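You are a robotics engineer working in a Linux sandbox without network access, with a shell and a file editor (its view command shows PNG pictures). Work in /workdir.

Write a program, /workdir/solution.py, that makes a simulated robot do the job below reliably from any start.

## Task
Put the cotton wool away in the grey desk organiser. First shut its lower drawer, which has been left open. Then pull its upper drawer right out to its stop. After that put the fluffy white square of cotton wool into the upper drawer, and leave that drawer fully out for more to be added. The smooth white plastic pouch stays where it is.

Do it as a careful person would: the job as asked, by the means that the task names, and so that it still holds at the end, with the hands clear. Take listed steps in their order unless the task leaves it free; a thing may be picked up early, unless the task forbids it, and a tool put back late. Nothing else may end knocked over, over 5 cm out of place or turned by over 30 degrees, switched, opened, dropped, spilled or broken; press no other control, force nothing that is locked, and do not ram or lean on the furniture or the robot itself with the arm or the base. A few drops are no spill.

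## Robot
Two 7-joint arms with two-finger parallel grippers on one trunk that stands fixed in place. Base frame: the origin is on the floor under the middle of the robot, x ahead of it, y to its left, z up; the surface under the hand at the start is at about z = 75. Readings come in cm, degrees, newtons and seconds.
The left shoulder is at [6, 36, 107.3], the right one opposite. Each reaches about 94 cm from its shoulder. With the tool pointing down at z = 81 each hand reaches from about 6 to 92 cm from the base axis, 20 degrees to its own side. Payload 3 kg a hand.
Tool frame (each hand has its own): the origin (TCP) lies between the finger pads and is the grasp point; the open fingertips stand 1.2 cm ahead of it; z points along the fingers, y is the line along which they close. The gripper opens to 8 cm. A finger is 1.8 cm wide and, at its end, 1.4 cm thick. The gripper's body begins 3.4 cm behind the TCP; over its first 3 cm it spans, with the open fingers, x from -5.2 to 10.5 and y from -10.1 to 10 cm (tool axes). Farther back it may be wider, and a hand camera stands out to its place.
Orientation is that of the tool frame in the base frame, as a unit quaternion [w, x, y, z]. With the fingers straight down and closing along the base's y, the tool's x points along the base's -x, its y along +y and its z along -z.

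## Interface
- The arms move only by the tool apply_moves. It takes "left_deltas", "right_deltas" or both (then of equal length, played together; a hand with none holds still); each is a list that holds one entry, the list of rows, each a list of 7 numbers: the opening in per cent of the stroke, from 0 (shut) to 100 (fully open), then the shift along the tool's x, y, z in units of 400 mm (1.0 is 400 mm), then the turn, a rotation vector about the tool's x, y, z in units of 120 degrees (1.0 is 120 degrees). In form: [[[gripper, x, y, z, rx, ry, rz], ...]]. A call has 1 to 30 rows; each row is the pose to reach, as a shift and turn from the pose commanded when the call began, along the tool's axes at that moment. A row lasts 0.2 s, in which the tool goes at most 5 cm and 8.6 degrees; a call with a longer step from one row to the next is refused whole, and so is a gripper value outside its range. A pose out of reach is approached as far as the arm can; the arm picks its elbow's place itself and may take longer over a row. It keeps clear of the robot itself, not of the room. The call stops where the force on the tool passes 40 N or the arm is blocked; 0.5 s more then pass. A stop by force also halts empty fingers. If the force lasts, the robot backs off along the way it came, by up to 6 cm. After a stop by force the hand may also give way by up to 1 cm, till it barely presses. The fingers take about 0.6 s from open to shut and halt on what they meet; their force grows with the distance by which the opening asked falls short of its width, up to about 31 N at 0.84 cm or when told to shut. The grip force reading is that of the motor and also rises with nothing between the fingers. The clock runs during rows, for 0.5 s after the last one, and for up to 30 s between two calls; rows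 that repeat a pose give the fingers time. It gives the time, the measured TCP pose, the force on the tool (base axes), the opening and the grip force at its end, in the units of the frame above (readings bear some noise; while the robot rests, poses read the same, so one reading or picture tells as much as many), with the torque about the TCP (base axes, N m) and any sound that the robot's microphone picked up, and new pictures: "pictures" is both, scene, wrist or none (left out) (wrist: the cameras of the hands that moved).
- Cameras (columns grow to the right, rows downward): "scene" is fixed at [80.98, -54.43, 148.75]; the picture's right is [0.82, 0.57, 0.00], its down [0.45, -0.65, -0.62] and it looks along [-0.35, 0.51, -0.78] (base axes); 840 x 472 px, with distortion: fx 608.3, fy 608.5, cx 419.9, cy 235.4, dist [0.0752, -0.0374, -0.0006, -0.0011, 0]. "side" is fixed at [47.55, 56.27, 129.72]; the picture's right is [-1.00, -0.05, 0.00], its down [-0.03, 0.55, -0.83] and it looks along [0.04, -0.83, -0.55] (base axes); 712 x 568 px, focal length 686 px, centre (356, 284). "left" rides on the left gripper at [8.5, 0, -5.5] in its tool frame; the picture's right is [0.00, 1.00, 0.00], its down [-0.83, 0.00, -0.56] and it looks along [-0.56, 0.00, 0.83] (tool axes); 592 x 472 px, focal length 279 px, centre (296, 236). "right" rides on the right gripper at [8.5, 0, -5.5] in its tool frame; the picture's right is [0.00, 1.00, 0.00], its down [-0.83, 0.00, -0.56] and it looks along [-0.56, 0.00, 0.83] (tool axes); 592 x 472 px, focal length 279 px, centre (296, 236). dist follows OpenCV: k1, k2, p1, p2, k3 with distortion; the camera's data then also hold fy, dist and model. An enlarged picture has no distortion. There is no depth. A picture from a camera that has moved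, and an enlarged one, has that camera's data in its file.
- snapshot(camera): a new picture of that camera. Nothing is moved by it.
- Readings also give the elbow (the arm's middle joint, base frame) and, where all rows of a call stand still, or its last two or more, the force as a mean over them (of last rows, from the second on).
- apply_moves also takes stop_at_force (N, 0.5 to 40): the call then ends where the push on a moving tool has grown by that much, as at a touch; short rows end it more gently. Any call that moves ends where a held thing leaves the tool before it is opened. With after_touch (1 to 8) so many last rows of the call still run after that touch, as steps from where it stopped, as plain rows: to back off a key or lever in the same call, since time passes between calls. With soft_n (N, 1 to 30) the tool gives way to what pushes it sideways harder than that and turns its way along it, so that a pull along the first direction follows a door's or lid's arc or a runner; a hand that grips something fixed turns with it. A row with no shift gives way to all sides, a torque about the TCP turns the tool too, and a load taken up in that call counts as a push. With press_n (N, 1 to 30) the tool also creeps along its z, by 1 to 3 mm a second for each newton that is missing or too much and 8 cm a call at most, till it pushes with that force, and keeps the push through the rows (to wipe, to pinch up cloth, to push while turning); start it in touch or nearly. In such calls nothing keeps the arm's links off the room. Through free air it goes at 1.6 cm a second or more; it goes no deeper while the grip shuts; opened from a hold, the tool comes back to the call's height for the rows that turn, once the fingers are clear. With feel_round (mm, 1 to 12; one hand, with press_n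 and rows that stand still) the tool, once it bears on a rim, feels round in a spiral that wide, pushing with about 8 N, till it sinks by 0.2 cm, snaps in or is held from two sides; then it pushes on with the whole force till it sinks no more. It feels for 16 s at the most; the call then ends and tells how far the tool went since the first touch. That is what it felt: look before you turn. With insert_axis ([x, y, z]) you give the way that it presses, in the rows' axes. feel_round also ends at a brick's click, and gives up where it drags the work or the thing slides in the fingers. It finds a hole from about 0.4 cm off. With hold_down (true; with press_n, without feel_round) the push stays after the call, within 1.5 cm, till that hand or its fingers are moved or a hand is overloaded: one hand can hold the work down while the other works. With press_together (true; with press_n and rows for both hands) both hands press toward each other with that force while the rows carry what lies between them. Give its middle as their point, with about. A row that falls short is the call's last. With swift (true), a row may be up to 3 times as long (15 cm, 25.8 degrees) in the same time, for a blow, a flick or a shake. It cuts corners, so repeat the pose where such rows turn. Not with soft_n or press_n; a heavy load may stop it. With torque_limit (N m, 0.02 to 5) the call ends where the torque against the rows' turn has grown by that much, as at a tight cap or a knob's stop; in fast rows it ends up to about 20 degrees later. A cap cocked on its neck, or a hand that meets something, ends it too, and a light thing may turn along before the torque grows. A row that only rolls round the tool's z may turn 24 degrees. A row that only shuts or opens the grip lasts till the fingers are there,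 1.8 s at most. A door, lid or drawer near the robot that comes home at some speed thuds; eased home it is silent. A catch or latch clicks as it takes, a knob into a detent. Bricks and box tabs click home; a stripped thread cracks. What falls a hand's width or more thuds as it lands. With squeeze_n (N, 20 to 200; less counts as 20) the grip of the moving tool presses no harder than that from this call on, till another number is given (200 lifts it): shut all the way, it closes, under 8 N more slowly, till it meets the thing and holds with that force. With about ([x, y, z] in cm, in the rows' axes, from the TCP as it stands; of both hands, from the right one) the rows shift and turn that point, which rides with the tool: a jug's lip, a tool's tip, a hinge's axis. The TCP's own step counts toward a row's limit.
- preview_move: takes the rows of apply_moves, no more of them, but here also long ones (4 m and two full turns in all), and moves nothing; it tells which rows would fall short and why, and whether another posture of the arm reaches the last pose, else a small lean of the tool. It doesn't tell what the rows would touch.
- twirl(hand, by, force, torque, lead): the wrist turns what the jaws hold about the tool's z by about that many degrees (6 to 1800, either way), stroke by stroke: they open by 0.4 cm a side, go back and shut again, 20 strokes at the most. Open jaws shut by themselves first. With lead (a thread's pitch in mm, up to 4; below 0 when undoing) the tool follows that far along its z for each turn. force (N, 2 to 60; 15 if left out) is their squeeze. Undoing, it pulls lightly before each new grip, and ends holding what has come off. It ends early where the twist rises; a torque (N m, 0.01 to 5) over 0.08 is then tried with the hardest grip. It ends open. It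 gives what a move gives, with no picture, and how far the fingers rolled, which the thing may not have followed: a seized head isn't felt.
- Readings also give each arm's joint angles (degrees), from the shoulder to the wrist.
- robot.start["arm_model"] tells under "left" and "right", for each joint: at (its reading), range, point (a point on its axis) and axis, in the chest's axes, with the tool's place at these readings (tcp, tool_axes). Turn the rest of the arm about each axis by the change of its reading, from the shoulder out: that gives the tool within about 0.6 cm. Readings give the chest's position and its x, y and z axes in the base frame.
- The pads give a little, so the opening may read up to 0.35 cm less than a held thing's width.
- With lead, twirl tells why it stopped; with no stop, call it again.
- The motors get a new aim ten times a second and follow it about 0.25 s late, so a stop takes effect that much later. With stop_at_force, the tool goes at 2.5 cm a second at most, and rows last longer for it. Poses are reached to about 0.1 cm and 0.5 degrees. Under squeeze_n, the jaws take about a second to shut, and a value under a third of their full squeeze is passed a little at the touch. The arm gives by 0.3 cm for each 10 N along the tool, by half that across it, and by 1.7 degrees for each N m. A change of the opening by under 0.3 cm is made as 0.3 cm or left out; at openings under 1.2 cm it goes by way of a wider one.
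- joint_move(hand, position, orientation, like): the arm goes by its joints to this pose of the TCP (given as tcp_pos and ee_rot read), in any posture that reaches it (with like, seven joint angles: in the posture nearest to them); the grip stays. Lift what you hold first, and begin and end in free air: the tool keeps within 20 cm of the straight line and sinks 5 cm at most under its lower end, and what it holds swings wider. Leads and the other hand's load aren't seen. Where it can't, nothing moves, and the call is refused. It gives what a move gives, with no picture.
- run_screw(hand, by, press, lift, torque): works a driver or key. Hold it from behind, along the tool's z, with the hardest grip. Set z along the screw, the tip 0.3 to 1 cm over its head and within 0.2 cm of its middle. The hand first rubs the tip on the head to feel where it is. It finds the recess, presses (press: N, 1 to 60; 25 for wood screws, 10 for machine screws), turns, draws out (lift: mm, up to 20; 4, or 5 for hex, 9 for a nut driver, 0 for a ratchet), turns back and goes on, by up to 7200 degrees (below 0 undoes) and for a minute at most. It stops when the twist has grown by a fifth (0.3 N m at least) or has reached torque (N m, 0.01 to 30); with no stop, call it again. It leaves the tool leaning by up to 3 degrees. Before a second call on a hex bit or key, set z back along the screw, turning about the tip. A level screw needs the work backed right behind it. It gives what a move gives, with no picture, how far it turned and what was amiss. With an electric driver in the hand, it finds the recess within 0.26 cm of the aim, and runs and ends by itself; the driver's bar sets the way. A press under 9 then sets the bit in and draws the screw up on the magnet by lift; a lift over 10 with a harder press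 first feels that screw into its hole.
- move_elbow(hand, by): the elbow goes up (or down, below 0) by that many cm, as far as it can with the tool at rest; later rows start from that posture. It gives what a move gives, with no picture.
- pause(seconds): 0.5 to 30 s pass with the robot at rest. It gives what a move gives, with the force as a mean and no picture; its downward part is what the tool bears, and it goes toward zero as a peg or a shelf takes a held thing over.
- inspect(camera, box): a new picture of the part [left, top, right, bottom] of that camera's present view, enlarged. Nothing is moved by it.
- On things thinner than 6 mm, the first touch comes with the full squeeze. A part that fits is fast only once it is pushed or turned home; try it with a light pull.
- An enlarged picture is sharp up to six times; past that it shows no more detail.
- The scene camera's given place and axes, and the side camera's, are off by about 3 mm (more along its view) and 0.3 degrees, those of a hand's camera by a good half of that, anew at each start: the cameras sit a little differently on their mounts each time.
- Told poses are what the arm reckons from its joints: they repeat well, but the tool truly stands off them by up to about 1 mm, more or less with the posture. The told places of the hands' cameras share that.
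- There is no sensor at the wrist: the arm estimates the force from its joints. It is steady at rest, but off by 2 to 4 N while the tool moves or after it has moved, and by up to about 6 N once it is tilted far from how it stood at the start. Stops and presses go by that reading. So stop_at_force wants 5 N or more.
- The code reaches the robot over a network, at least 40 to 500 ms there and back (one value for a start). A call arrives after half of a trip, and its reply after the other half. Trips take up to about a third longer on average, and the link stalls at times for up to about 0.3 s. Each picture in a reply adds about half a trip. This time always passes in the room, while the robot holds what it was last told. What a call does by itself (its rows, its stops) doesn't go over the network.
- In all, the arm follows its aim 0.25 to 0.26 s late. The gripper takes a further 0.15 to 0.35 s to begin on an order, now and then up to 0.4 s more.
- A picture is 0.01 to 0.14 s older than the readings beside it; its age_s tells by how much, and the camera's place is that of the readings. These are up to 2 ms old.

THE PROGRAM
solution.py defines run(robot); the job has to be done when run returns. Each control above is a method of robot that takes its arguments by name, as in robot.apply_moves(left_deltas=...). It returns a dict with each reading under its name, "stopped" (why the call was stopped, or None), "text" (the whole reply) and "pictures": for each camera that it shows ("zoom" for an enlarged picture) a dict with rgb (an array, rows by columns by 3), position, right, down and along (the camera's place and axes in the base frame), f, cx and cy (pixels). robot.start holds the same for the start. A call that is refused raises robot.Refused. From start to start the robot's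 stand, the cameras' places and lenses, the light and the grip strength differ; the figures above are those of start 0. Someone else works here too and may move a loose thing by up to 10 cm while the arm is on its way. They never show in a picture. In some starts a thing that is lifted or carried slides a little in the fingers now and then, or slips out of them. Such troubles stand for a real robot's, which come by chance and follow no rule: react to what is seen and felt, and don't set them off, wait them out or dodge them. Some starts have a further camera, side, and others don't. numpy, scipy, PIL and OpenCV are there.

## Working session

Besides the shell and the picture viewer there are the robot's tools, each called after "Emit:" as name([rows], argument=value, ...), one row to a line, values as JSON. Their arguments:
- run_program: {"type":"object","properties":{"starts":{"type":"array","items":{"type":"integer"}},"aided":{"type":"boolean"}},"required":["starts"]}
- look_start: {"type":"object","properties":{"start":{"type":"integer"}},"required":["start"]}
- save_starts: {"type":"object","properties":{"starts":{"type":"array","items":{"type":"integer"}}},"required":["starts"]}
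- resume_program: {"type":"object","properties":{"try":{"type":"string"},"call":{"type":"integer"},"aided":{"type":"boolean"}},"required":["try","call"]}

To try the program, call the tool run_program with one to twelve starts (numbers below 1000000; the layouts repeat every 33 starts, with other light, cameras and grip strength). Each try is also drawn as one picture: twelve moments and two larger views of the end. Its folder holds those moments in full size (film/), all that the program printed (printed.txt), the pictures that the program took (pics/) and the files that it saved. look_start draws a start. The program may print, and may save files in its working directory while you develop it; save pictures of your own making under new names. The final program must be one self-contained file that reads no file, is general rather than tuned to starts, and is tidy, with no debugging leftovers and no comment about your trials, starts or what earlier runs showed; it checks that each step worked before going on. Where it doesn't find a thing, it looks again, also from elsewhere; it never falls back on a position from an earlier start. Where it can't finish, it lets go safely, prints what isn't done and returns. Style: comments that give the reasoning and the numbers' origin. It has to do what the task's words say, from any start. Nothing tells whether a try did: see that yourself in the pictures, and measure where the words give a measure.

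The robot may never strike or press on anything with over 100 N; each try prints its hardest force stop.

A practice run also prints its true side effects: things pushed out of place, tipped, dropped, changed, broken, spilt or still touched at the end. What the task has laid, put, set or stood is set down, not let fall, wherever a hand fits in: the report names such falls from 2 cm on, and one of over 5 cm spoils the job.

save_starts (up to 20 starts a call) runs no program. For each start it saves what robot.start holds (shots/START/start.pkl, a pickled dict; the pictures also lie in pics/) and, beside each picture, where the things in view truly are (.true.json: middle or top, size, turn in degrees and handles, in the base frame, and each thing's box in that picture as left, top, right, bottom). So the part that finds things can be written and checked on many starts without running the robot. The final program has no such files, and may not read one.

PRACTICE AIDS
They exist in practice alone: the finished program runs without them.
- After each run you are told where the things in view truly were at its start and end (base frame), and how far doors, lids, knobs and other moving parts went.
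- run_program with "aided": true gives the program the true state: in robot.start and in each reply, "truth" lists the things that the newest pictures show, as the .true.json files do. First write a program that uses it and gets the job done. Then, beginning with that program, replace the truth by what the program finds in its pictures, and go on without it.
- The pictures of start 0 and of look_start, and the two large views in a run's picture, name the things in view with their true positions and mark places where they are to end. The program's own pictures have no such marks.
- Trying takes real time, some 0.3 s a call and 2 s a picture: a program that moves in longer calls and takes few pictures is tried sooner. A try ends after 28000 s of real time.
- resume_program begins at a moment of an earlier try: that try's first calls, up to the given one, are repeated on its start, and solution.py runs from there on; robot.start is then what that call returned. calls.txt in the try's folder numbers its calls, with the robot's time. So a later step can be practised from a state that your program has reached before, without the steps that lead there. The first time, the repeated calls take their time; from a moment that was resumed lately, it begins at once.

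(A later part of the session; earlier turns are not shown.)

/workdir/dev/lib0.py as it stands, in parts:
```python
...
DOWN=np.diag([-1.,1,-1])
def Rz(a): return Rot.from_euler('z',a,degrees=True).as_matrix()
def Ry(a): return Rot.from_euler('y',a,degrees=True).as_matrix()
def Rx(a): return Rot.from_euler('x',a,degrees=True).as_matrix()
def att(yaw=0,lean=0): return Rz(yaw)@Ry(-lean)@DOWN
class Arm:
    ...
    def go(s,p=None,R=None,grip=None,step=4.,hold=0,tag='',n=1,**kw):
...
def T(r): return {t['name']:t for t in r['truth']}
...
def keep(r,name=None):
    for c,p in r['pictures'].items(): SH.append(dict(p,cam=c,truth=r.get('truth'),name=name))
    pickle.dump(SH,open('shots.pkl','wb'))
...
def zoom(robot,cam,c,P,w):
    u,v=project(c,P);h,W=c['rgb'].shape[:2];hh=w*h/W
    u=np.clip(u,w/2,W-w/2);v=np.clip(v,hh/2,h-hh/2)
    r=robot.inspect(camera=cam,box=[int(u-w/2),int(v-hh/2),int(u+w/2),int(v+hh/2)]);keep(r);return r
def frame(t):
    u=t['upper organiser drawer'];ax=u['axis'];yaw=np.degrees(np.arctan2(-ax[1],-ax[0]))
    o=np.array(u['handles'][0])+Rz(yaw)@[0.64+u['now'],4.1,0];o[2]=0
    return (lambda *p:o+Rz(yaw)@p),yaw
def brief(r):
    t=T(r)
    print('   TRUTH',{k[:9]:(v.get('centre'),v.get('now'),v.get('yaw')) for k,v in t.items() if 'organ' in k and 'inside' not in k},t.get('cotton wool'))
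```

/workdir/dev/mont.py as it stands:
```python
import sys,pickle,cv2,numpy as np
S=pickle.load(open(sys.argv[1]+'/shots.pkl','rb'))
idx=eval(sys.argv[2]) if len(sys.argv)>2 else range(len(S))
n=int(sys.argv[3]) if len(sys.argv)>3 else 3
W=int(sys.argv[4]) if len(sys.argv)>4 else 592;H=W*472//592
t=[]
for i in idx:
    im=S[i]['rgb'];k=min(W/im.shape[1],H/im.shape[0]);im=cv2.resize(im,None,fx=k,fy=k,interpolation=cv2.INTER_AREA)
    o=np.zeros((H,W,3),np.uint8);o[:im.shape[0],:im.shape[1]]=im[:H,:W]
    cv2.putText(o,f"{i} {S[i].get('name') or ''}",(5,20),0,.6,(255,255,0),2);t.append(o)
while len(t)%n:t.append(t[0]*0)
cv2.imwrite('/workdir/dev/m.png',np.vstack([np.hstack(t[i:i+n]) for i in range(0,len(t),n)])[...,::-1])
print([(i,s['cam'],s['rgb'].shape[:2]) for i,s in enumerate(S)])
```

Emit:
run_program(starts=[0], aided=true)

```text
start 0: the program ran to its end; ended at 49 s after 33 calls; force stops 0; side effects: organiser is still touched; picture: runs/006_start0/film.png
truly, at the start (base frame, cm): lower organiser drawer middle [67.3, -17.6, 76.7], slid to 9.0 (shut 0.0, open 13.0); upper organiser drawer middle [73.3, -17.3, 81.7], slid to 3.0 (shut 0.0, open 13.0); cotton wool middle [45.7, -1.8, 75.5], its own corners [[39.3, 4.3, 75.2], [40.0, -8.7, 75.3], [52.3, -8.1, 75.2], [51.5, 5.1, 75.2]], 100% lying open; upper organiser drawer inside top [73.4, -17.3, 80.6], turned -87.0 degrees; clear tape middle [62.5, 12.6, 75.9]; white plastic pouch middle [62.2, 19.2, 75.6]; desk organiser middle [77.1, -25.2, 80.5], turned -87.0 degrees
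truly, at the end (base frame, cm): lower organiser drawer middle [76.1, -16.9, 76.7], slid to 0.6 (shut 0.0, open 13.0); upper organiser drawer middle [63.7, -17.5, 81.7], slid to 13.0 (shut 0.0, open 13.0); cotton wool middle [45.7, -1.8, 75.5], its own corners [[39.3, 4.3, 75.2], [40.0, -8.7, 75.3], [52.3, -8.1, 75.2], [51.5, 5.1, 75.2]], 100% lying open; upper organiser drawer inside top [63.8, -17.5, 80.6], turned -87.0 degrees; desk organiser middle [77.4, -25.0, 80.5], turned -87.0 degrees; clear tape middle [62.5, 12.6, 75.9]; white plastic pouch middle [62.2, 19.2, 75.6]
truly, parts that move: lower organiser drawer slides from 0 (shut) to 130 (open) mm: 90 at the start, 6 to 90 on the way, 6 at the end; upper organiser drawer slides from 0 (shut) to 130 (open) mm: 30 at the start, 30 to 130 on the way, 130 at the end
48  84.85] F [ 2.2  1.  -0.5] gap 8.01 0.0 stop None [] [  9.  56.  39.  92.   8.  16. -67.]
   TRUTH {'lower org': ([76.3, -17.0, 76.7], 0.6, None), 'upper org': ([73.9, -17.1, 81.7], 3.01, None), 'desk orga': ([77.6, -25.1, 80.5], None, -88.0)} {'name': 'cotton wool', 'centre': [45.7, -1.8, 75.5], 'corners': [[52.3, -8.1, 75.2], [51.5, 5.1, 75.2], [39.3, 4.3, 75.2], [40.0, -8.7, 75.3]], 'top_z': 75.7, 'own_corners': [[39.3, 4.3, 75.2], [40.0, -8.7, 75.3], [52.3, -8.1, 75.2], [51.5, 5.1, 75.2]], 'lies_open': 1.0}
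 left t 40.5 want [ 59.21 -16.63  84.9 ] at [ 59.21 -16.59  84.9 ] F [ 2.3  2.4 -1.5] gap 8.01 0.1 stop None [] [  8.  53.  40.  99.   9.  12. -66.]
[-3.1, -2.3, 22.1]
 left t 42.7 want [ 55.22 -16.87  84.9 ] at [ 55.29 -16.86  84.9 ] F [ 2.6  2.  -2.4] gap 8.01 0.0 stop None [] [  8.  51.  42. 106.  10.   7. -65.]
[-2.7, -1.9, 21.7]
 left t 44.6 want [ 52.23 -17.05  84.9 ] at [ 52.24 -17.05  84.92] F [ 3.8  3.3 -0.8] gap 8.01 0.1 stop None [] [  8.  49.  43. 111.  10.   3. -64.]
[-3.0, -2.0, 21.8]
 left t 46.0 want [ 50.73 -17.14  84.9 ] at [ 51.97 -17.13  84.93] F [ 5.5  0.6 -2.7] gap 8.01 0.0 stop stopped in row 1 (left hand): the force on the tool changed by as much as was asked; the commanded pose now lies on the row's line, as far along as the tool got [] [  8.  49.  43. 111.  10.   3. -64.]
[-3.4, -0.2, 20.1]
   TRUTH {'lower org': ([76.1, -16.9, 76.7], 0.6, None), 'upper org': ([63.7, -17.5, 81.7], 13.0, None), 'desk orga': ([77.4, -25.0, 80.5], None, -87.0)} {'name': 'cotton wool', 'centre': [45.7, -1.8, 75.5], 'corners': [[52.3, -8.1, 75.2], [51.5, 5.1, 75.2], [39.3, 4.3, 75.2], [40.0, -8.7, 75.3]], 'top_z': 75.7, 'own_corners': [[39.3, 4.3, 75.2], [40.0, -8.7, 75.3], [52.3, -8.1, 75.2], [51.5, 5.1, 75.2]], 'lies_open': 1.0}
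 left t 47.1 want [ 52.97 -17.07  84.93] at [ 52.91 -17.03  84.86] F [-0.4  0.7 -2.2] gap 8.01 0.0 stop None [] [  8.  49.  43. 110.  10.   4. -64.]
 left t 48.3 want [ 52.91 -14.03  92.86] at [ 52.82 -14.02  92.86] F [ 0.5  0.  -1.5] gap 8.01 0.0 stop None [] [ -2.  38.  50. 117.  12.  10. -63.]
   TRUTH {'lower org': ([76.1, -16.9, 76.7], 0.6, None), 'upper org': ([63.7, -17.5, 81.7], 13.0, None), 'desk orga': ([77.4, -25.0, 80.5], None, -87.0)} {'name': 'cotton wool', 'centre': [45.7, -1.8, 75.5], 'corners': [[52.3, -8.1, 75.2], [51.5, 5.1, 75.2], [39.3, 4.3, 75.2], [40.0, -8.7, 75.3]], 'top_z': 75.7, 'own_corners': [[39.3, 4.3, 75.2], [40.0, -8.7, 75.3], [52.3, -8.1, 75.2], [51.5, 5.1, 75.2]], 'lies_open': 1.0}
```

```bash
cd /workdir; sed -e "s/{'name': 'cotton.*//" -e "s/stopped in row.*as the tool got/FORCE/" runs/006_start0/printed.txt | head -36; python3 dev/mont.py runs/006_start0 "[0,2,3,4,5,6]"
```

```text
 left t 4.8 want [51.    3.41 98.  ] at [51.    3.45 97.92] F [-0.2  0.   0.1] gap 0.0 24.1 stop None [] [  28.    2.   10.  144.   19.    5. -142.]
 left t 7.3 want [ 53.83 -10.44  90.  ] at [ 53.81 -10.4   90.06] F [ 0.1  2.4 -0.5] gap 0.0 24.7 stop None [] [  41.   31.    0.  126.  -12.  -26. -175.]
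 right t 10.4 want [ 77.45 -20.04  98.  ] at [ 77.45 -20.04  98.09] F [-1.2 -0.8  0. ] gap 8.01 0.1 stop None [] [  2.  32.  13.  91. -12.  46. -74.]
 right t 12.1 want [ 77.45 -20.04  88.  ] at [ 77.44 -20.02  87.9 ] F [-0.5  0.5 -0.7] gap 0.0 24.1 stop None [] [  3.  40.  11.  92. -14.  37. -72.]
 right t 13.7 want [ 77.45 -20.04  86.  ] at [ 77.48 -19.98  86.76] F [-0.8  0.4  1.9] gap 0.0 24.0 stop FORCE [] [  4.  42.  11.  92. -14.  36. -72.]
 right t 15.1 want [ 77.48 -19.98  86.76] at [ 77.73 -19.95  86.71] F [-6.9 -1.8 19.7] gap 0.0 24.6 stop None [] [  4.  42.  10.  92. -15.  36. -71.]
 left t 16.6 want [ 55.06 -14.18  78.3 ] at [ 55.   -14.21  78.35] F [-0.9  0.5  0.3] gap 0.0 23.9 stop None [] [  46.   52.   -3.  111.   -9.  -31. -174.]
 left t 18.9 want [ 59.05 -13.94  78.3 ] at [ 58.88 -13.96  78.26] F [-3.7  1.5  0.4] gap 0.0 24.1 stop None [] [  41.   55.   -1.  104.  -15.  -28. -172.]
[-4.3, -1.9, 20.8]
 left t 21.2 want [ 63.05 -13.7   78.3 ] at [ 63.12 -13.75  78.28] F [-4.6  0.3 -0.4] gap 0.0 24.4 stop None [] [  34.   58.    3.   96.  -21.  -22. -171.]
[-3.4, -1.6, 20.5]
 left t 22.6 want [ 65.04 -13.58  78.3 ] at [ 65.   -13.65  78.25] F [-4.3 -1.  -1.6] gap 0.0 24.5 stop None [] [  31.   60.    5.   92.  -24.  -20. -171.]
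[-2.9, -2.0, 21.8]
 left t 23.6 want [ 65.64 -13.54  78.3 ] at [ 65.54 -13.56  78.27] F [-5.1 -3.1 -1.1] gap 0.0 23.9 stop None [] [  30.   61.    6.   91.  -25.  -19. -171.]
[-1.4, -1.7, 21.3]
   TRUTH {'lower org': ([75.6, -17.1, 76.7], 1.22, None), 'upper org': ([73.9, -17.2, 81.7], 3.0, None), 'desk orga': ([77.5, -25.1, 80.5], None, -87.0)} 
 left t 24.7 want [ 65.94 -13.52  78.3 ] at [ 65.99 -13.53  78.27] F [-4.8 -2.4 -2.4] gap 0.0 24.0 stop None [] [  30.   61.    6.   90.  -26.  -19. -171.]
[-1.5, -1.8, 21.7]
   TRUTH {'lower org': ([76.1, -17.1, 76.7], 0.79, None), 'upper org': ([73.9, -17.2, 81.7], 3.0, None), 'desk orga': ([77.5, -25.1, 80.5], None, -87.0)} 
 left t 25.8 want [ 66.24 -13.5   78.3 ] at [ 66.17 -13.54  78.25] F [-4.2 -2.3 -2.1] gap 0.0 24.6 stop None [] [  29.   61.    7.   90.  -26.  -18. -171.]
[-1.1, -1.6, 21.5]
   TRUTH {'lower org': ([76.3, -17.1, 76.7], 0.6, None), 'upper org': ([73.9, -17.2, 81.7], 3.0, None), 'desk orga': ([77.5, -25.1, 80.5], None, -87.0)} 
 left t 28.5 want [59.7  -8.09 80.  ] at [60.02 -7.94 80.12] F [ 0.4  1.1 -0.5] gap 0.0 23.9 stop None [] [  31.   50.    3.  113.  -19.  -30. -176.]
 left t 29.9 want [55.35 -2.34 94.  ] at [55.27 -2.35 93.95] F [0.8 0.2 0.1] gap 0.0 23.7 stop None [] [  25.   22.    5.  134.  -30.  -25. -168.]
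 left t 32.8 want [55.35 -2.34 94.  ] at [55.43 -2.36 94.14] F [ 1.4  1.9 -1.1] gap 8.01 0.1 stop None [] [ -18.   31.   50.  133.  -23.  -10. -107.]
 left t 35.5 want [ 59.82 -10.08  90.  ] at [ 59.81 -10.1   89.88] F [ 0.2  1.9 -0.6] gap 8.01 0.1 stop None [] [ -4.  45.  47. 108.  12.  16. -71.]
 left t 36.5 want [ 62.11 -16.46  87.  ] at [ 62.13 -16.41  87.11] F [ 0.4  2.3 -1.4] gap 8.01 0.0 stop None [] [  8.  53.  40.  93.   8.  18. -66.]
 left t 38.1 want [ 62.11 -16.46  84.9 ] at [ 62.12 -16.48  84.85] F [ 2.2  1.  -0.5] gap 8.01 0.0 stop None [] [  9.  56.  39.  92.   8.  16. -67.]
   TRUTH {'lower org': ([76.3, -17.0, 76.7], 0.6, None), 'upper org': ([73.9, -17.1, 81.7], 3.01, None), 'desk orga': ([77.6, -25.1, 80.5], None, -88.0)} 
 left t 40.5 want [ 59.21 -16.63  84.9 ] at [ 59.21 -16.59  84.9 ] F [ 2.3  2.4 -1.5] gap 8.01 0.1 stop None [] [  8.  53.  40.  99.   9.  12. -66.]
[-3.1, -2.3, 22.1]
 left t 42.7 want [ 55.22 -16.87  84.9 ] at [ 55.29 -16.86  84.9 ] F [ 2.6  2.  -2.4] gap 8.01 0.0 stop None [] [  8.  51.  42. 106.  10.   7. -65.]
[-2.7, -1.9, 21.7]
 left t 44.6 want [ 52.23 -17.05  84.9 ] at [ 52.24 -17.05  84.92] F [ 3.8  3.3 -0.8] gap 8.01 0.1 stop None [] [  8.  49.  43. 111.  10.   3. -64.]
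[-3.0, -2.0, 21.8]
 left t 46.0 want [ 50.73 -17.14  84.9 ] at [ 51.97 -17.13  84.93] F [ 5.5  0.6 -2.7] gap 8.01 0.0 stop FORCE [] [  8.  49.  43. 111.  10.   3. -64.]
[(0, 'zoom', (568, 712)), (1, 'zoom', (568, 712)), (2, 'zoom', (568, 712)), (3, 'left', (472, 592)), (4, 'zoom', (568, 712)), (5, 'left', (472, 592)), (6, 'zoom', (568, 712)), (7, 'zoom', (568, 712))]
```

View /workdir/dev/m.png

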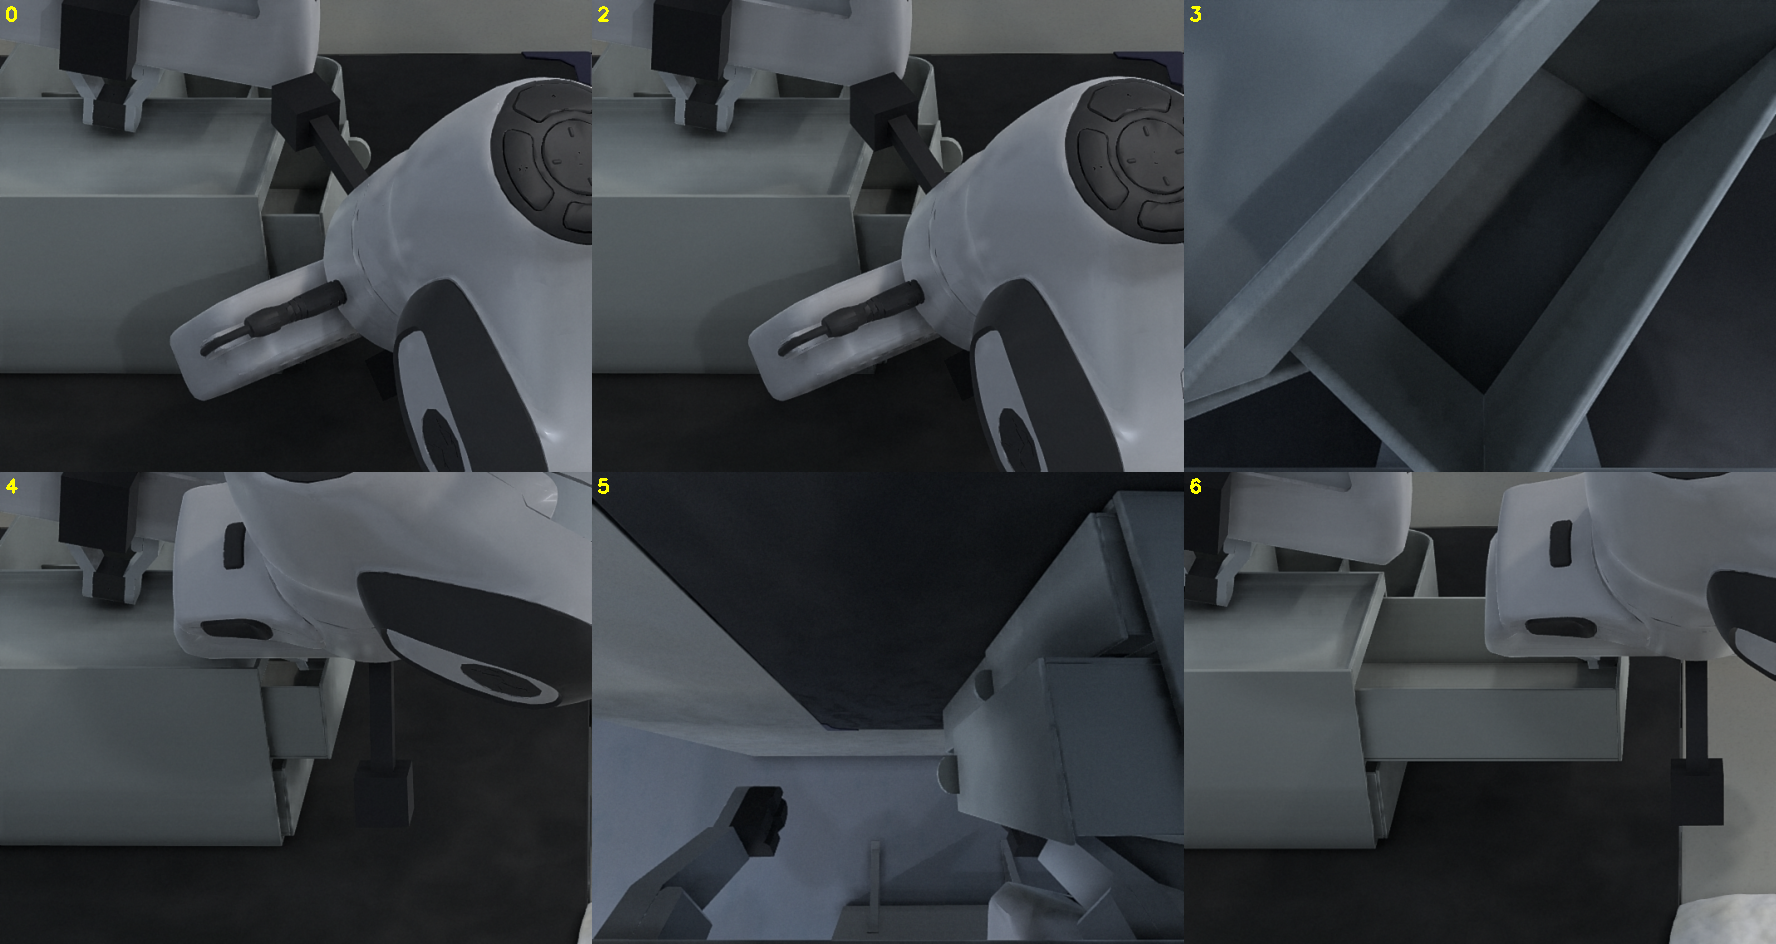

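```bash
cd /workdir; tail -3 runs/006_start0/calls.txt | cut -c1-200; cat > dev/e4.py <<'E'
def run(robot):
    A=Arm(robot,'right');L=Arm(robot,'left')
    r=A.go(A.p+[0,0,12],pictures='both');cams=r['pictures'];t=T(r)
    W,yaw=frame(t)
    def look(P,w=200):
        zoom(robot,'scene',cams['scene'],P,w+60);brief(zoom(robot,'side',cams['side'],P,w))
    L.go([35,35,105],att(0))
    c=np.array(t['cotton wool']['centre'])
    A.go([c[0],c[1],98],att(yaw),grip=70)
    A.go([c[0],c[1],78],grip=70)
    A.go([c[0],c[1],75.8],stop_at_force=6)
    A.go(grip=0,hold=2)
    A.go(A.p+[0,0,20],step=2)
    A.go(W(-6.6,0,95),step=2)
    keep(A.go(W(-6.6,0,87),step=1,pictures='wrist'));look(W(-6,0,83))
    keep(A.go(W(-6.4,0,83.2),step=1,pictures='wrist',stop_at_force=10));look(W(-6,0,83))
    A.go(grip=45,hold=2)
    keep(A.go(W(-6.4,0,98),step=2,pictures='wrist'));
    A.go(W(-20,-15,105));look(W(-6,0,83))
E
cat dev/lib0.py dev/e4.py > solution.py
```

```text
31 47.1 s apply_moves
32 48.3 s apply_moves
33 48.5 s inspect
```

Emit:
resume_program(try="006_start0", call=33, aided=true)

```text
start 0: the program crashed; ended at 71 s after 10 calls; force stops 0; side effects: cotton wool is still touched; picture: runs/007_start0/film.png
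truly, at the start (base frame, cm): lower organiser drawer middle [67.3, -17.6, 76.7], slid to 9.0 (shut 0.0, open 13.0); upper organiser drawer middle [73.3, -17.3, 81.7], slid to 3.0 (shut 0.0, open 13.0); cotton wool middle [45.7, -1.8, 75.5], its own corners [[39.3, 4.3, 75.2], [40.0, -8.7, 75.3], [52.3, -8.1, 75.2], [51.5, 5.1, 75.2]], 100% lying open; upper organiser drawer inside top [73.4, -17.3, 80.6], turned -87.0 degrees; clear tape middle [62.5, 12.6, 75.9]; white plastic pouch middle [62.2, 19.2, 75.6]; desk organiser middle [77.1, -25.2, 80.5], turned -87.0 degrees
truly, at the end (base frame, cm): lower organiser drawer middle [75.9, -17.0, 76.7], slid to 0.6 (shut 0.0, open 13.0); upper organiser drawer middle [63.5, -17.8, 81.7], slid to 13.0 (shut 0.0, open 13.0); cotton wool middle [61.9, -18.0, 84.2], its own corners [[56.2, -14.7, 82.2], [56.7, -22.2, 82.1], [68.0, -20.6, 81.6], [67.5, -14.4, 81.8]], 40% lying open; upper organiser drawer inside top [63.6, -17.7, 80.6], turned -87.0 degrees; desk organiser middle [77.3, -25.1, 80.5], turned -87.0 degrees; clear tape middle [62.5, 12.6, 75.9]; white plastic pouch middle [62.2, 19.2, 75.6]
truly, parts that move: lower organiser drawer slides from 0 (shut) to 130 (open) mm: 90 at the start, 6 to 90 on the way, 6 at the end; upper organiser drawer slides from 0 (shut) to 130 (open) mm: 30 at the start, 30 to 130 on the way, 130 at the end
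 right t 49.9 want [ 77.78 -19.78  98.7 ] at [ 77.8  -19.99  97.24] F [ 0.1 -1.8 -0.2] gap 0.0 24.9 stop None [] [  2.  33.  13.  90. -12.  46. -74.]
 left t 53.5 want [ 35.  35. 105.] at [ 35.15  35.03 104.83] F [ 2.  -0.1 -1.4] gap 8.01 0.1 stop None [] [-39. -59.  37. 161.  33.  74. -27.]
 right t 56.6 want [45.7 -1.8 98. ] at [45.7  -1.89 97.99] F [ 1.7 -1.2 -1.3] gap 5.59 0.0 stop None [] [ 26.   2.  14. 130.  -1.  48.  38.]
 right t 58.2 want [45.7 -1.8 78. ] at [45.64 -1.8  77.97] F [-0.6 -0.6  0.2] gap 5.59 0.0 stop None [] [ 30.  28.   9. 131. -12.  22.  46.]
 right t 59.8 want [45.7 -1.8 75.8] at [45.64 -1.67 76.89] F [ 0.5 -1.4  3.1] gap 5.59 0.0 stop stopped in row 1 (right hand): the force on the tool changed by as much as was asked; the commanded pose now lies on the row's line, as far along as the tool got [] [ 31.  30.   9. 130. -12.  21.  46.]
 right t 62.9 want [45.64 -1.67 76.89] at [45.73 -1.68 76.88] F [-0.8 -0.2  4.4] gap 0.68 19.7 stop None [] [ 31.  30.   8. 130. -12.  20.  46.]
 right t 65.5 want [45.73 -1.68 96.88] at [45.74 -1.72 96.8 ] F [ 0.9  0.  -1.9] gap 0.65 19.2 stop None [] [ 26.   4.  15. 130.  -2.  46.  38.]
 right t 68.6 want [ 61.88 -17.89  95.  ] at [ 61.92 -17.82  94.95] F [-0.6 -0.1 -0.7] gap 0.65 19.1 stop None [] [ 13.  15.   5. 118.  -2.  47.  16.]
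 right t 70.9 want [ 61.88 -17.89  87.  ] at [ 61.84 -17.93  86.97] F [ 0.1 -1.7 -0.2] gap 0.65 19.0 stop None [] [ 14.  23.   4. 120.  -3.  37.  16.]
Traceback (most recent call last):
  File "solution.py", line 66, in run
    keep(A.go(W(-6.6,0,87),step=1,pictures='wrist'));look(W(-6,0,83))
                                                     ~~~~^^^^^^^^^^^^
  File "solution.py", line 57, in look
    zoom(robot,'scene',cams['scene'],P,w+60);brief(zoom(robot,'side',cams['side'],P,w))
                                                                     ~~~~^^^^^^^^
KeyError: 'side'
```

```bash
cd /workdir; sed -i "s/cams=r\['pictures'\];t=T(r)/cams=r['pictures'];t=T(r);cams.update(robot.snapshot(camera='side')['pictures'])/" dev/e4.py; cat dev/lib0.py dev/e4.py > solution.py; cat dev/e4.py | head -5
```

```text
def run(robot):
    A=Arm(robot,'right');L=Arm(robot,'left')
    r=A.go(A.p+[0,0,12],pictures='both');cams=r['pictures'];t=T(r);cams.update(robot.snapshot(camera='side')['pictures'])
    W,yaw=frame(t)
    def look(P,w=200):
```

Emit:
resume_program(try="006_start0", call=33, aided=true)

```text
start 0: the program ran to its end; ended at 81 s after 20 calls; force stops 0; side effects: none; picture: runs/008_start0/film.png
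truly, at the start (base frame, cm): lower organiser drawer middle [67.3, -17.6, 76.7], slid to 9.0 (shut 0.0, open 13.0); upper organiser drawer middle [73.3, -17.3, 81.7], slid to 3.0 (shut 0.0, open 13.0); cotton wool middle [45.7, -1.8, 75.5], its own corners [[39.3, 4.3, 75.2], [40.0, -8.7, 75.3], [52.3, -8.1, 75.2], [51.5, 5.1, 75.2]], 100% lying open; upper organiser drawer inside top [73.4, -17.3, 80.6], turned -87.0 degrees; clear tape middle [62.5, 12.6, 75.9]; white plastic pouch middle [62.2, 19.2, 75.6]; desk organiser middle [77.1, -25.2, 80.5], turned -87.0 degrees
truly, at the end (base frame, cm): lower organiser drawer middle [75.9, -17.0, 76.7], slid to 0.6 (shut 0.0, open 13.0); upper organiser drawer middle [63.5, -17.8, 81.7], slid to 13.0 (shut 0.0, open 13.0); cotton wool middle [62.2, -18.4, 82.7], its own corners [[56.1, -14.4, 81.0], [56.4, -21.5, 81.2], [68.4, -20.0, 81.0], [67.9, -13.8, 80.9]], 57% lying open; desk organiser middle [77.3, -25.1, 80.5], turned -87.0 degrees; white plastic pouch middle [62.2, 19.2, 75.6]
truly, parts that move: lower organiser drawer slides from 0 (shut) to 130 (open) mm: 90 at the start, 6 to 90 on the way, 6 at the end; upper organiser drawer slides from 0 (shut) to 130 (open) mm: 30 at the start, 30 to 130 on the way, 130 at the end
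63.3 want [45.68 -1.73 76.91] at [45.68 -1.76 76.93] F [-0.2 -0.6  3. ] gap 0.62 25.7 stop None [] [ 30.  30.   9. 130. -12.  20.  46.]
 right t 66.0 want [45.68 -1.76 96.93] at [45.71 -1.84 96.8 ] F [ 0.8  0.  -1.5] gap 0.6 24.8 stop None [] [ 26.   4.  15. 130.  -1.  46.  38.]
 right t 69.0 want [ 61.88 -17.89  95.  ] at [ 61.86 -17.82  94.99] F [ 0.2  0.6 -1. ] gap 0.6 25.0 stop None [] [ 13.  15.   5. 118.  -2.  47.  15.]
 right t 71.3 want [ 61.88 -17.89  87.  ] at [ 61.9  -17.91  87.02] F [ 0.1 -0.4 -0.4] gap 0.6 24.9 stop None [] [ 13.  23.   5. 119.  -3.  38.  16.]
   TRUTH {'lower org': ([75.9, -17.0, 76.7], 0.6, None), 'upper org': ([63.5, -17.8, 81.7], 13.0, None), 'desk orga': ([77.3, -25.1, 80.5], None, -87.0)} {'name': 'cotton wool', 'centre': [62.0, -17.9, 84.2], 'corners': [[68.3, -20.4, 83.4], [67.5, -14.3, 81.8], [56.1, -14.7, 83.0], [56.5, -22.0, 82.9]], 'top_z': 87.6, 'own_corners': [[56.2, -14.6, 82.2], [56.7, -22.1, 82.1], [68.0, -20.6, 81.7], [67.5, -14.3, 81.8]], 'lies_open': 0.41}
 right t 74.1 want [ 62.08 -17.87  83.2 ] at [ 62.07 -17.87  83.25] F [ 0.3 -0.1  1.9] gap 0.6 25.1 stop None [] [ 14.  28.   4. 119.  -3.  34.  17.]
   TRUTH {'lower org': ([75.9, -17.0, 76.7], 0.6, None), 'upper org': ([63.5, -17.8, 81.7], 13.0, None), 'desk orga': ([77.3, -25.1, 80.5], None, -87.0)} {'name': 'cotton wool', 'centre': [62.1, -17.9, 82.3], 'corners': [[68.0, -21.5, 81.9], [67.9, -13.7, 80.9], [56.0, -14.2, 81.0], [56.5, -22.1, 82.0]], 'top_z': 85.6, 'own_corners': [[56.0, -14.2, 81.0], [56.7, -22.3, 81.2], [68.1, -21.0, 81.1], [67.9, -13.7, 80.9]], 'lies_open': 0.53}
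 right t 76.4 want [ 62.07 -17.87  83.25] at [ 62.07 -17.86  83.28] F [0.3 0.5 1.7] gap 3.59 0.1 stop None [] [ 14.  28.   4. 119.  -3.  34.  17.]
 right t 78.6 want [ 62.08 -17.87  98.  ] at [ 62.09 -17.89  97.94] F [ 1.3 -0.4 -0.5] gap 3.61 0.1 stop None [] [ 13.  13.   5. 116.  -1.  51.  15.]
 right t 80.6 want [ 49.4  -33.66 105.  ] at [ 49.36 -33.6  105.02] F [ 1.1 -0.2 -0.6] gap 3.61 0.0 stop None [] [  5. -18.  -2. 142.  -0.  56.  -0.]
   TRUTH {'lower org': ([75.9, -17.0, 76.7], 0.6, None), 'upper org': ([63.5, -17.8, 81.7], 13.0, None), 'desk orga': ([77.3, -25.1, 80.5], None, -87.0)} {'name': 'cotton wool', 'centre': [62.2, -18.4, 82.7], 'corners': [[68.7, -21.1, 83.2], [67.9, -13.8, 80.9], [56.1, -14.4, 81.0], [56.2, -22.1, 82.7]], 'top_z': 85.5, 'own_corners': [[56.1, -14.4, 81.0], [56.4, -21.5, 81.2], [68.4, -20.0, 81.0], [67.9, -13.8, 80.9]], 'lies_open': 0.57}
```

```bash
cd /workdir; python3 dev/mont.py runs/008_start0
```

```text
[(0, 'right', (472, 592)), (1, 'zoom', (475, 840)), (2, 'zoom', (568, 712)), (3, 'right', (472, 592)), (4, 'zoom', (475, 840)), (5, 'zoom', (568, 712)), (6, 'right', (472, 592)), (7, 'zoom', (475, 840)), (8, 'zoom', (568, 712))]
```

View /workdir/dev/m.png

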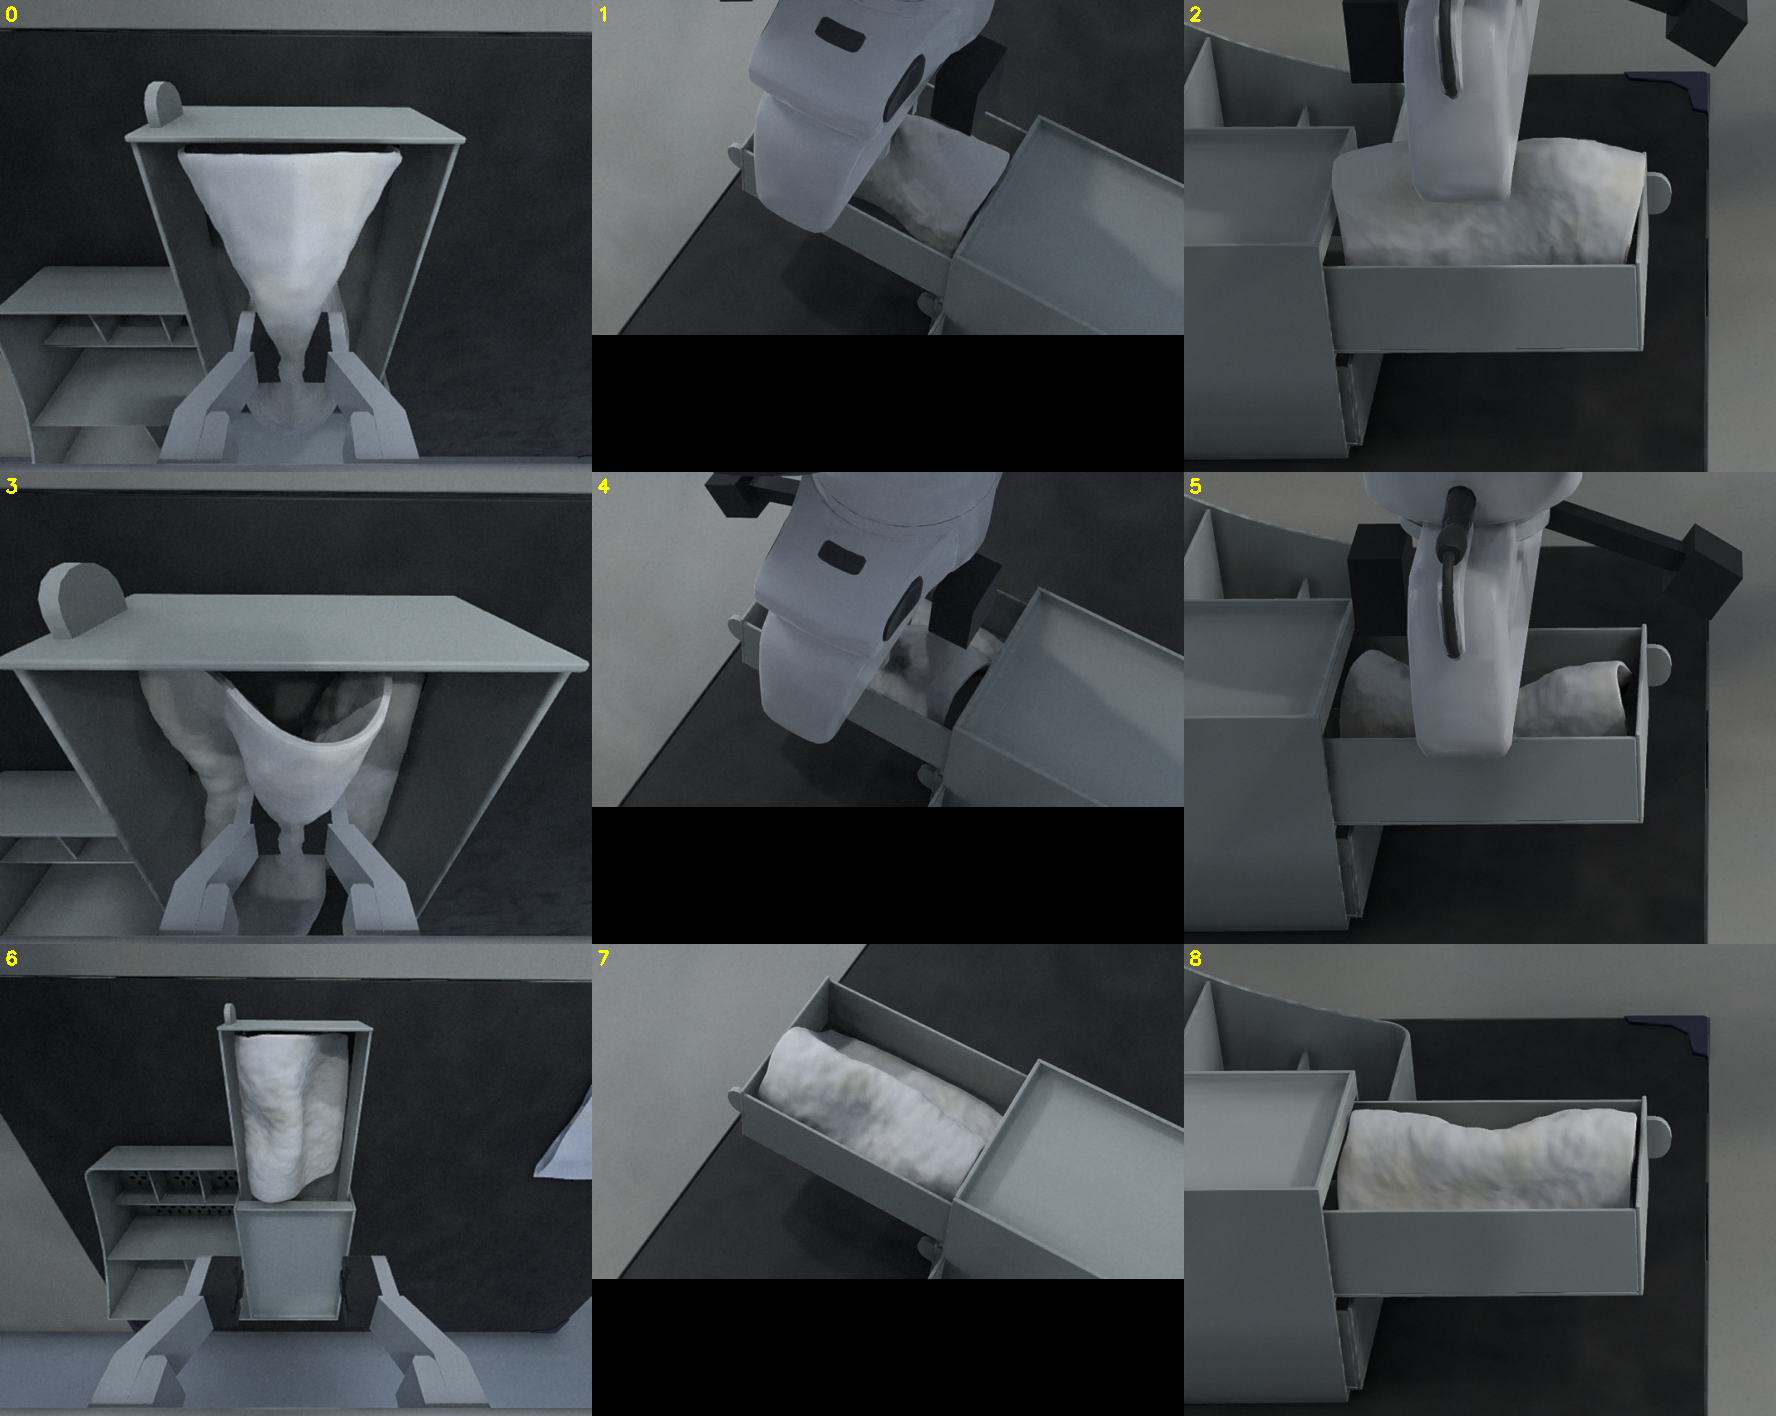

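```bash
cd /workdir; sed -n 34,46p runs/008_start0/calls.txt; cat >> dev/lib0.py <<'E'
def wool(r,W,yaw):
    c=T(r).get('cotton wool')
    if not c: print('   WOOL unseen');return
    f=lambda p:((np.array(p)-W(0,0,0))@Rz(yaw)).round(1).tolist()
    print('   WOOL',f(c['centre']),'top',c['top_z'],f(c['own_corners']),c['lies_open'])
E
cat > dev/e5.py <<'E'
def run(robot):
    A=Arm(robot,'right');A.grip=0
    r=robot.snapshot(camera='scene');cams=r['pictures'];t=T(r)
    W,yaw=frame(t)
    def go(u,v,z,pitch=0,roll=0,**k):
        r=A.go(W(u,v,z),Rz(yaw)@Rx(roll)@Ry(pitch)@DOWN,step=1,pictures='wrist',**k);keep(r);wool(r,W,yaw)
    go(-6.6,0,91,10)
    go(-5.2,0,90.6,10)
    go(-6.2,0,88,0)
    go(-6.3,3.2,87.5,0,0)
    go(-6.3,2.5,86.2,0,20)
    go(-6.2,-0.8,84.2,0,25)
    go(-5.8,-0.8,84.2,0,25,grip=25,hold=2)
    go(-5.8,-1.5,90,0,10)
    go(-4,0,97,0,0)
E
cat dev/lib0.py dev/e5.py > solution.py
```

```text
34 49.9 s apply_moves
35 50.2 s snapshot
36 53.9 s apply_moves
37 57.0 s apply_moves
38 58.6 s apply_moves
39 60.2 s apply_moves
40 63.3 s apply_moves
41 66.0 s apply_moves
42 69.0 s apply_moves
43 71.3 s apply_moves
44 71.5 s inspect
45 71.8 s inspect
46 74.1 s apply_moves
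```

Emit:
resume_program(try="008_start0", call=42, aided=true)

```text
start 0: the program ran to its end; ended at 84 s after 10 calls; force stops 0; side effects: cotton wool is still touched; picture: runs/009_start0/film.png
truly, at the start (base frame, cm): lower organiser drawer middle [67.3, -17.6, 76.7], slid to 9.0 (shut 0.0, open 13.0); upper organiser drawer middle [73.3, -17.3, 81.7], slid to 3.0 (shut 0.0, open 13.0); cotton wool middle [45.7, -1.8, 75.5], its own corners [[39.3, 4.3, 75.2], [40.0, -8.7, 75.3], [52.3, -8.1, 75.2], [51.5, 5.1, 75.2]], 100% lying open; upper organiser drawer inside top [73.4, -17.3, 80.6], turned -87.0 degrees; clear tape middle [62.5, 12.6, 75.9]; white plastic pouch middle [62.2, 19.2, 75.6]; desk organiser middle [77.1, -25.2, 80.5], turned -87.0 degrees
truly, at the end (base frame, cm): lower organiser drawer middle [75.9, -17.1, 76.7], slid to 0.6 (shut 0.0, open 13.0); upper organiser drawer middle [63.5, -18.0, 81.7], slid to 13.0 (shut 0.0, open 13.0); cotton wool middle [64.4, -17.7, 93.5], its own corners [[58.2, -16.0, 91.4], [58.6, -20.3, 91.1], [70.3, -19.2, 90.2], [69.9, -14.5, 90.6]], 31% lying open; upper organiser drawer inside top [63.6, -18.0, 80.6], turned -86.0 degrees; desk organiser middle [77.4, -25.2, 80.5], turned -86.0 degrees; clear tape middle [62.5, 12.6, 75.9]; white plastic pouch middle [62.2, 19.2, 75.6]
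truly, parts that move: lower organiser drawer slides from 0 (shut) to 130 (open) mm: 90 at the start, 6 to 90 on the way, 6 at the end; upper organiser drawer slides from 0 (shut) to 130 (open) mm: 30 at the start, 30 to 130 on the way, 130 at the end
 right t 70.9 want [ 61.88 -17.89  91.  ] at [ 61.91 -17.86  91.08] F [ 0.5 -0.8  0. ] gap 0.6 24.8 stop None [] [ 12.  23.   5. 110.   0.  56.  14.]
   WOOL [-6.9, -0.1, 88.1] top 91.9 [[-13.1, 2.3, 86.3], [-12.9, -3.0, 86.4], [-1.4, -2.8, 84.7], [-1.4, 2.8, 84.8]] 0.33
 right t 72.1 want [ 63.28 -17.8   90.6 ] at [ 63.24 -17.87  90.58] F [-0.4  0.1 -0.6] gap 0.6 25.3 stop None [] [ 12.  26.   5. 107.   0.  57.  14.]
   WOOL [-5.7, -0.1, 87.6] top 91.4 [[-11.8, 2.3, 85.9], [-11.6, -3.0, 85.9], [-0.7, -3.6, 84.2], [-0.6, 3.9, 84.9]] 0.37
 right t 73.5 want [ 62.28 -17.86  88.  ] at [ 62.34 -17.89  88.  ] F [-0.4  0.2 -0.2] gap 0.6 24.6 stop None [] [ 13.  23.   4. 118.  -2.  39.  16.]
   WOOL [-6.2, -0.0, 85.1] top 88.5 [[-11.9, 2.7, 82.6], [-11.9, -3.0, 82.6], [-0.7, -3.8, 82.5], [-0.6, 4.0, 83.2]] 0.39
 right t 75.0 want [ 61.99 -14.67  87.5 ] at [ 61.96 -14.59  87.47] F [ 0.6 -1.3 -0.5] gap 0.6 25.4 stop None [] [ 16.  24.   5. 117.  -4.  39.  20.]
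   WOOL [-6.3, 2.6, 84.5] top 88.0 [[-12.2, 3.0, 81.8], [-12.0, 0.0, 82.2], [-0.6, -0.2, 82.1], [-0.1, 3.9, 82.0]] 0.25
 right t 76.4 want [ 62.03 -15.37  86.2 ] at [ 62.02 -15.35  86.21] F [-0.6  0.4  0.4] gap 0.6 24.9 stop None [] [ -1.  26.  18. 120.  22.  32.  -6.]
   WOOL [-6.2, 2.3, 83.9] top 87.1 [[-12.2, 2.9, 81.4], [-11.9, -0.4, 81.4], [-0.5, -0.2, 81.3], [-0.1, 3.8, 81.8]] 0.29
 right t 78.0 want [ 62.33 -18.66  84.2 ] at [ 62.31 -18.76  84.2 ] F [1.2 0.2 0.9] gap 0.57 24.1 stop None [] [ -8.  28.  21. 120.  28.  33. -16.]
   WOOL [-6.2, 0.6, 82.7] top 85.9 [[-12.2, 3.9, 81.7], [-12.3, 0.5, 80.9], [0.0, 1.3, 81.0], [-0.2, 4.1, 82.0]] 0.44
 right t 79.3 want [ 62.73 -18.64  84.2 ] at [ 62.78 -18.54  84.32] F [-0.8 -0.5  2.7] gap 1.95 0.1 stop None [] [ -7.  29.  21. 119.  28.  33. -16.]
   WOOL [-5.9, 0.5, 82.7] top 85.8 [[-12.1, 3.1, 81.0], [-12.0, 0.4, 81.0], [0.2, 1.6, 81.1], [-0.0, 3.7, 81.7]] 0.44
 right t 81.3 want [ 62.77 -19.34  90.  ] at [ 62.71 -19.42  89.83] F [-0.1 -0.4 -1.2] gap 2.0 0.0 stop None [] [  3.  20.  12. 120.  10.  38.   3.]
   WOOL [-6.1, -1.2, 86.4] top 90.1 [[-12.2, 0.5, 84.4], [-11.6, -3.6, 83.7], [-0.8, -3.5, 82.7], [-0.6, 2.5, 84.1]] 0.34
 right t 83.6 want [ 64.48 -17.73  97.  ] at [ 64.49 -17.7   97.06] F [ 1.  -1.4 -1.3] gap 2.0 0.5 stop None [] [ 10.  18.   8. 111.  -3.  52.  16.]
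   WOOL [-4.1, -0.2, 93.5] top 97.2 [[-10.2, 2.0, 91.3], [-9.9, -2.4, 91.2], [1.5, -2.6, 90.3], [1.7, 2.1, 90.4]] 0.3
```

```bash
cd /workdir; python3 dev/mont.py runs/009_start0 "[1,3,4,5,6,8]" 3 480
```

```text
[(0, 'right', (472, 592)), (1, 'right', (472, 592)), (2, 'right', (472, 592)), (3, 'right', (472, 592)), (4, 'right', (472, 592)), (5, 'right', (472, 592)), (6, 'right', (472, 592)), (7, 'right', (472, 592)), (8, 'right', (472, 592))]
```

View /workdir/dev/m.png

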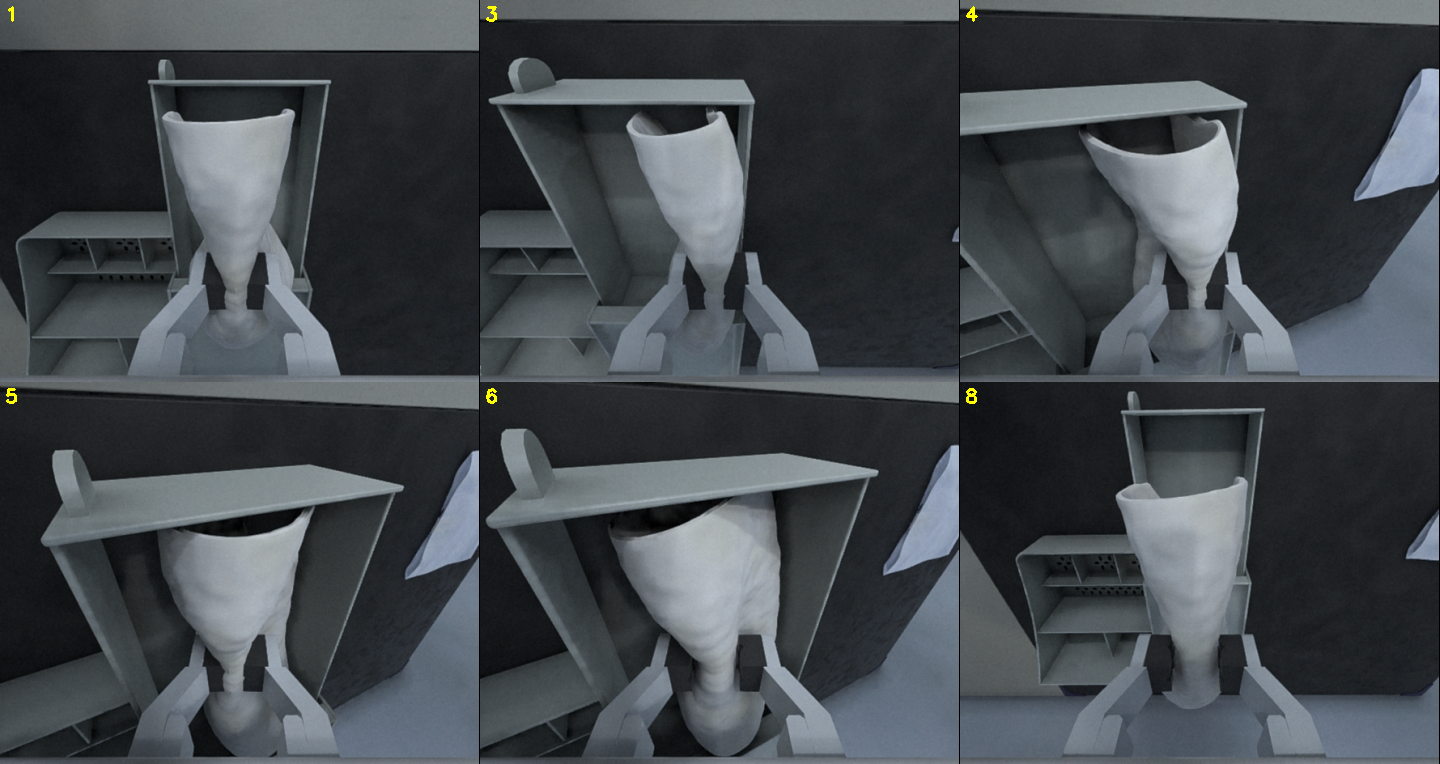

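```bash
cd /workdir; python3 - <<'E'
s=open('dev/e5.py').read()
s=s[:s.index("    go(-6.6,0,91,10)")]+'''    go(-6.6,0,91,10)
    go(-5.6,0,90.6,10)
    go(-6.2,0,88,0)
    go(-6.3,3.2,87.5,0,0)
    go(-6.3,2.5,86.2,0,20)
    go(-6.2,-0.8,84.0,0,22)
    go(-6.2,-0.6,85.0,0,15,grip=52,hold=1,n=4)
    go(-6.2,-0.6,88,0,0,grip=100,n=5)
    go(-4,0,97,0,0)
    zoom(robot,'scene',cams['scene'],W(-6,0,83),260)
    c=robot.snapshot(camera='side')['pictures']['side']
    wool(zoom(robot,'side',c,W(-6,0,83),200),W,yaw)
'''
open('dev/e5.py','w').write(s)
E
cat dev/lib0.py dev/e5.py > solution.py
```

```text
(no output)
```

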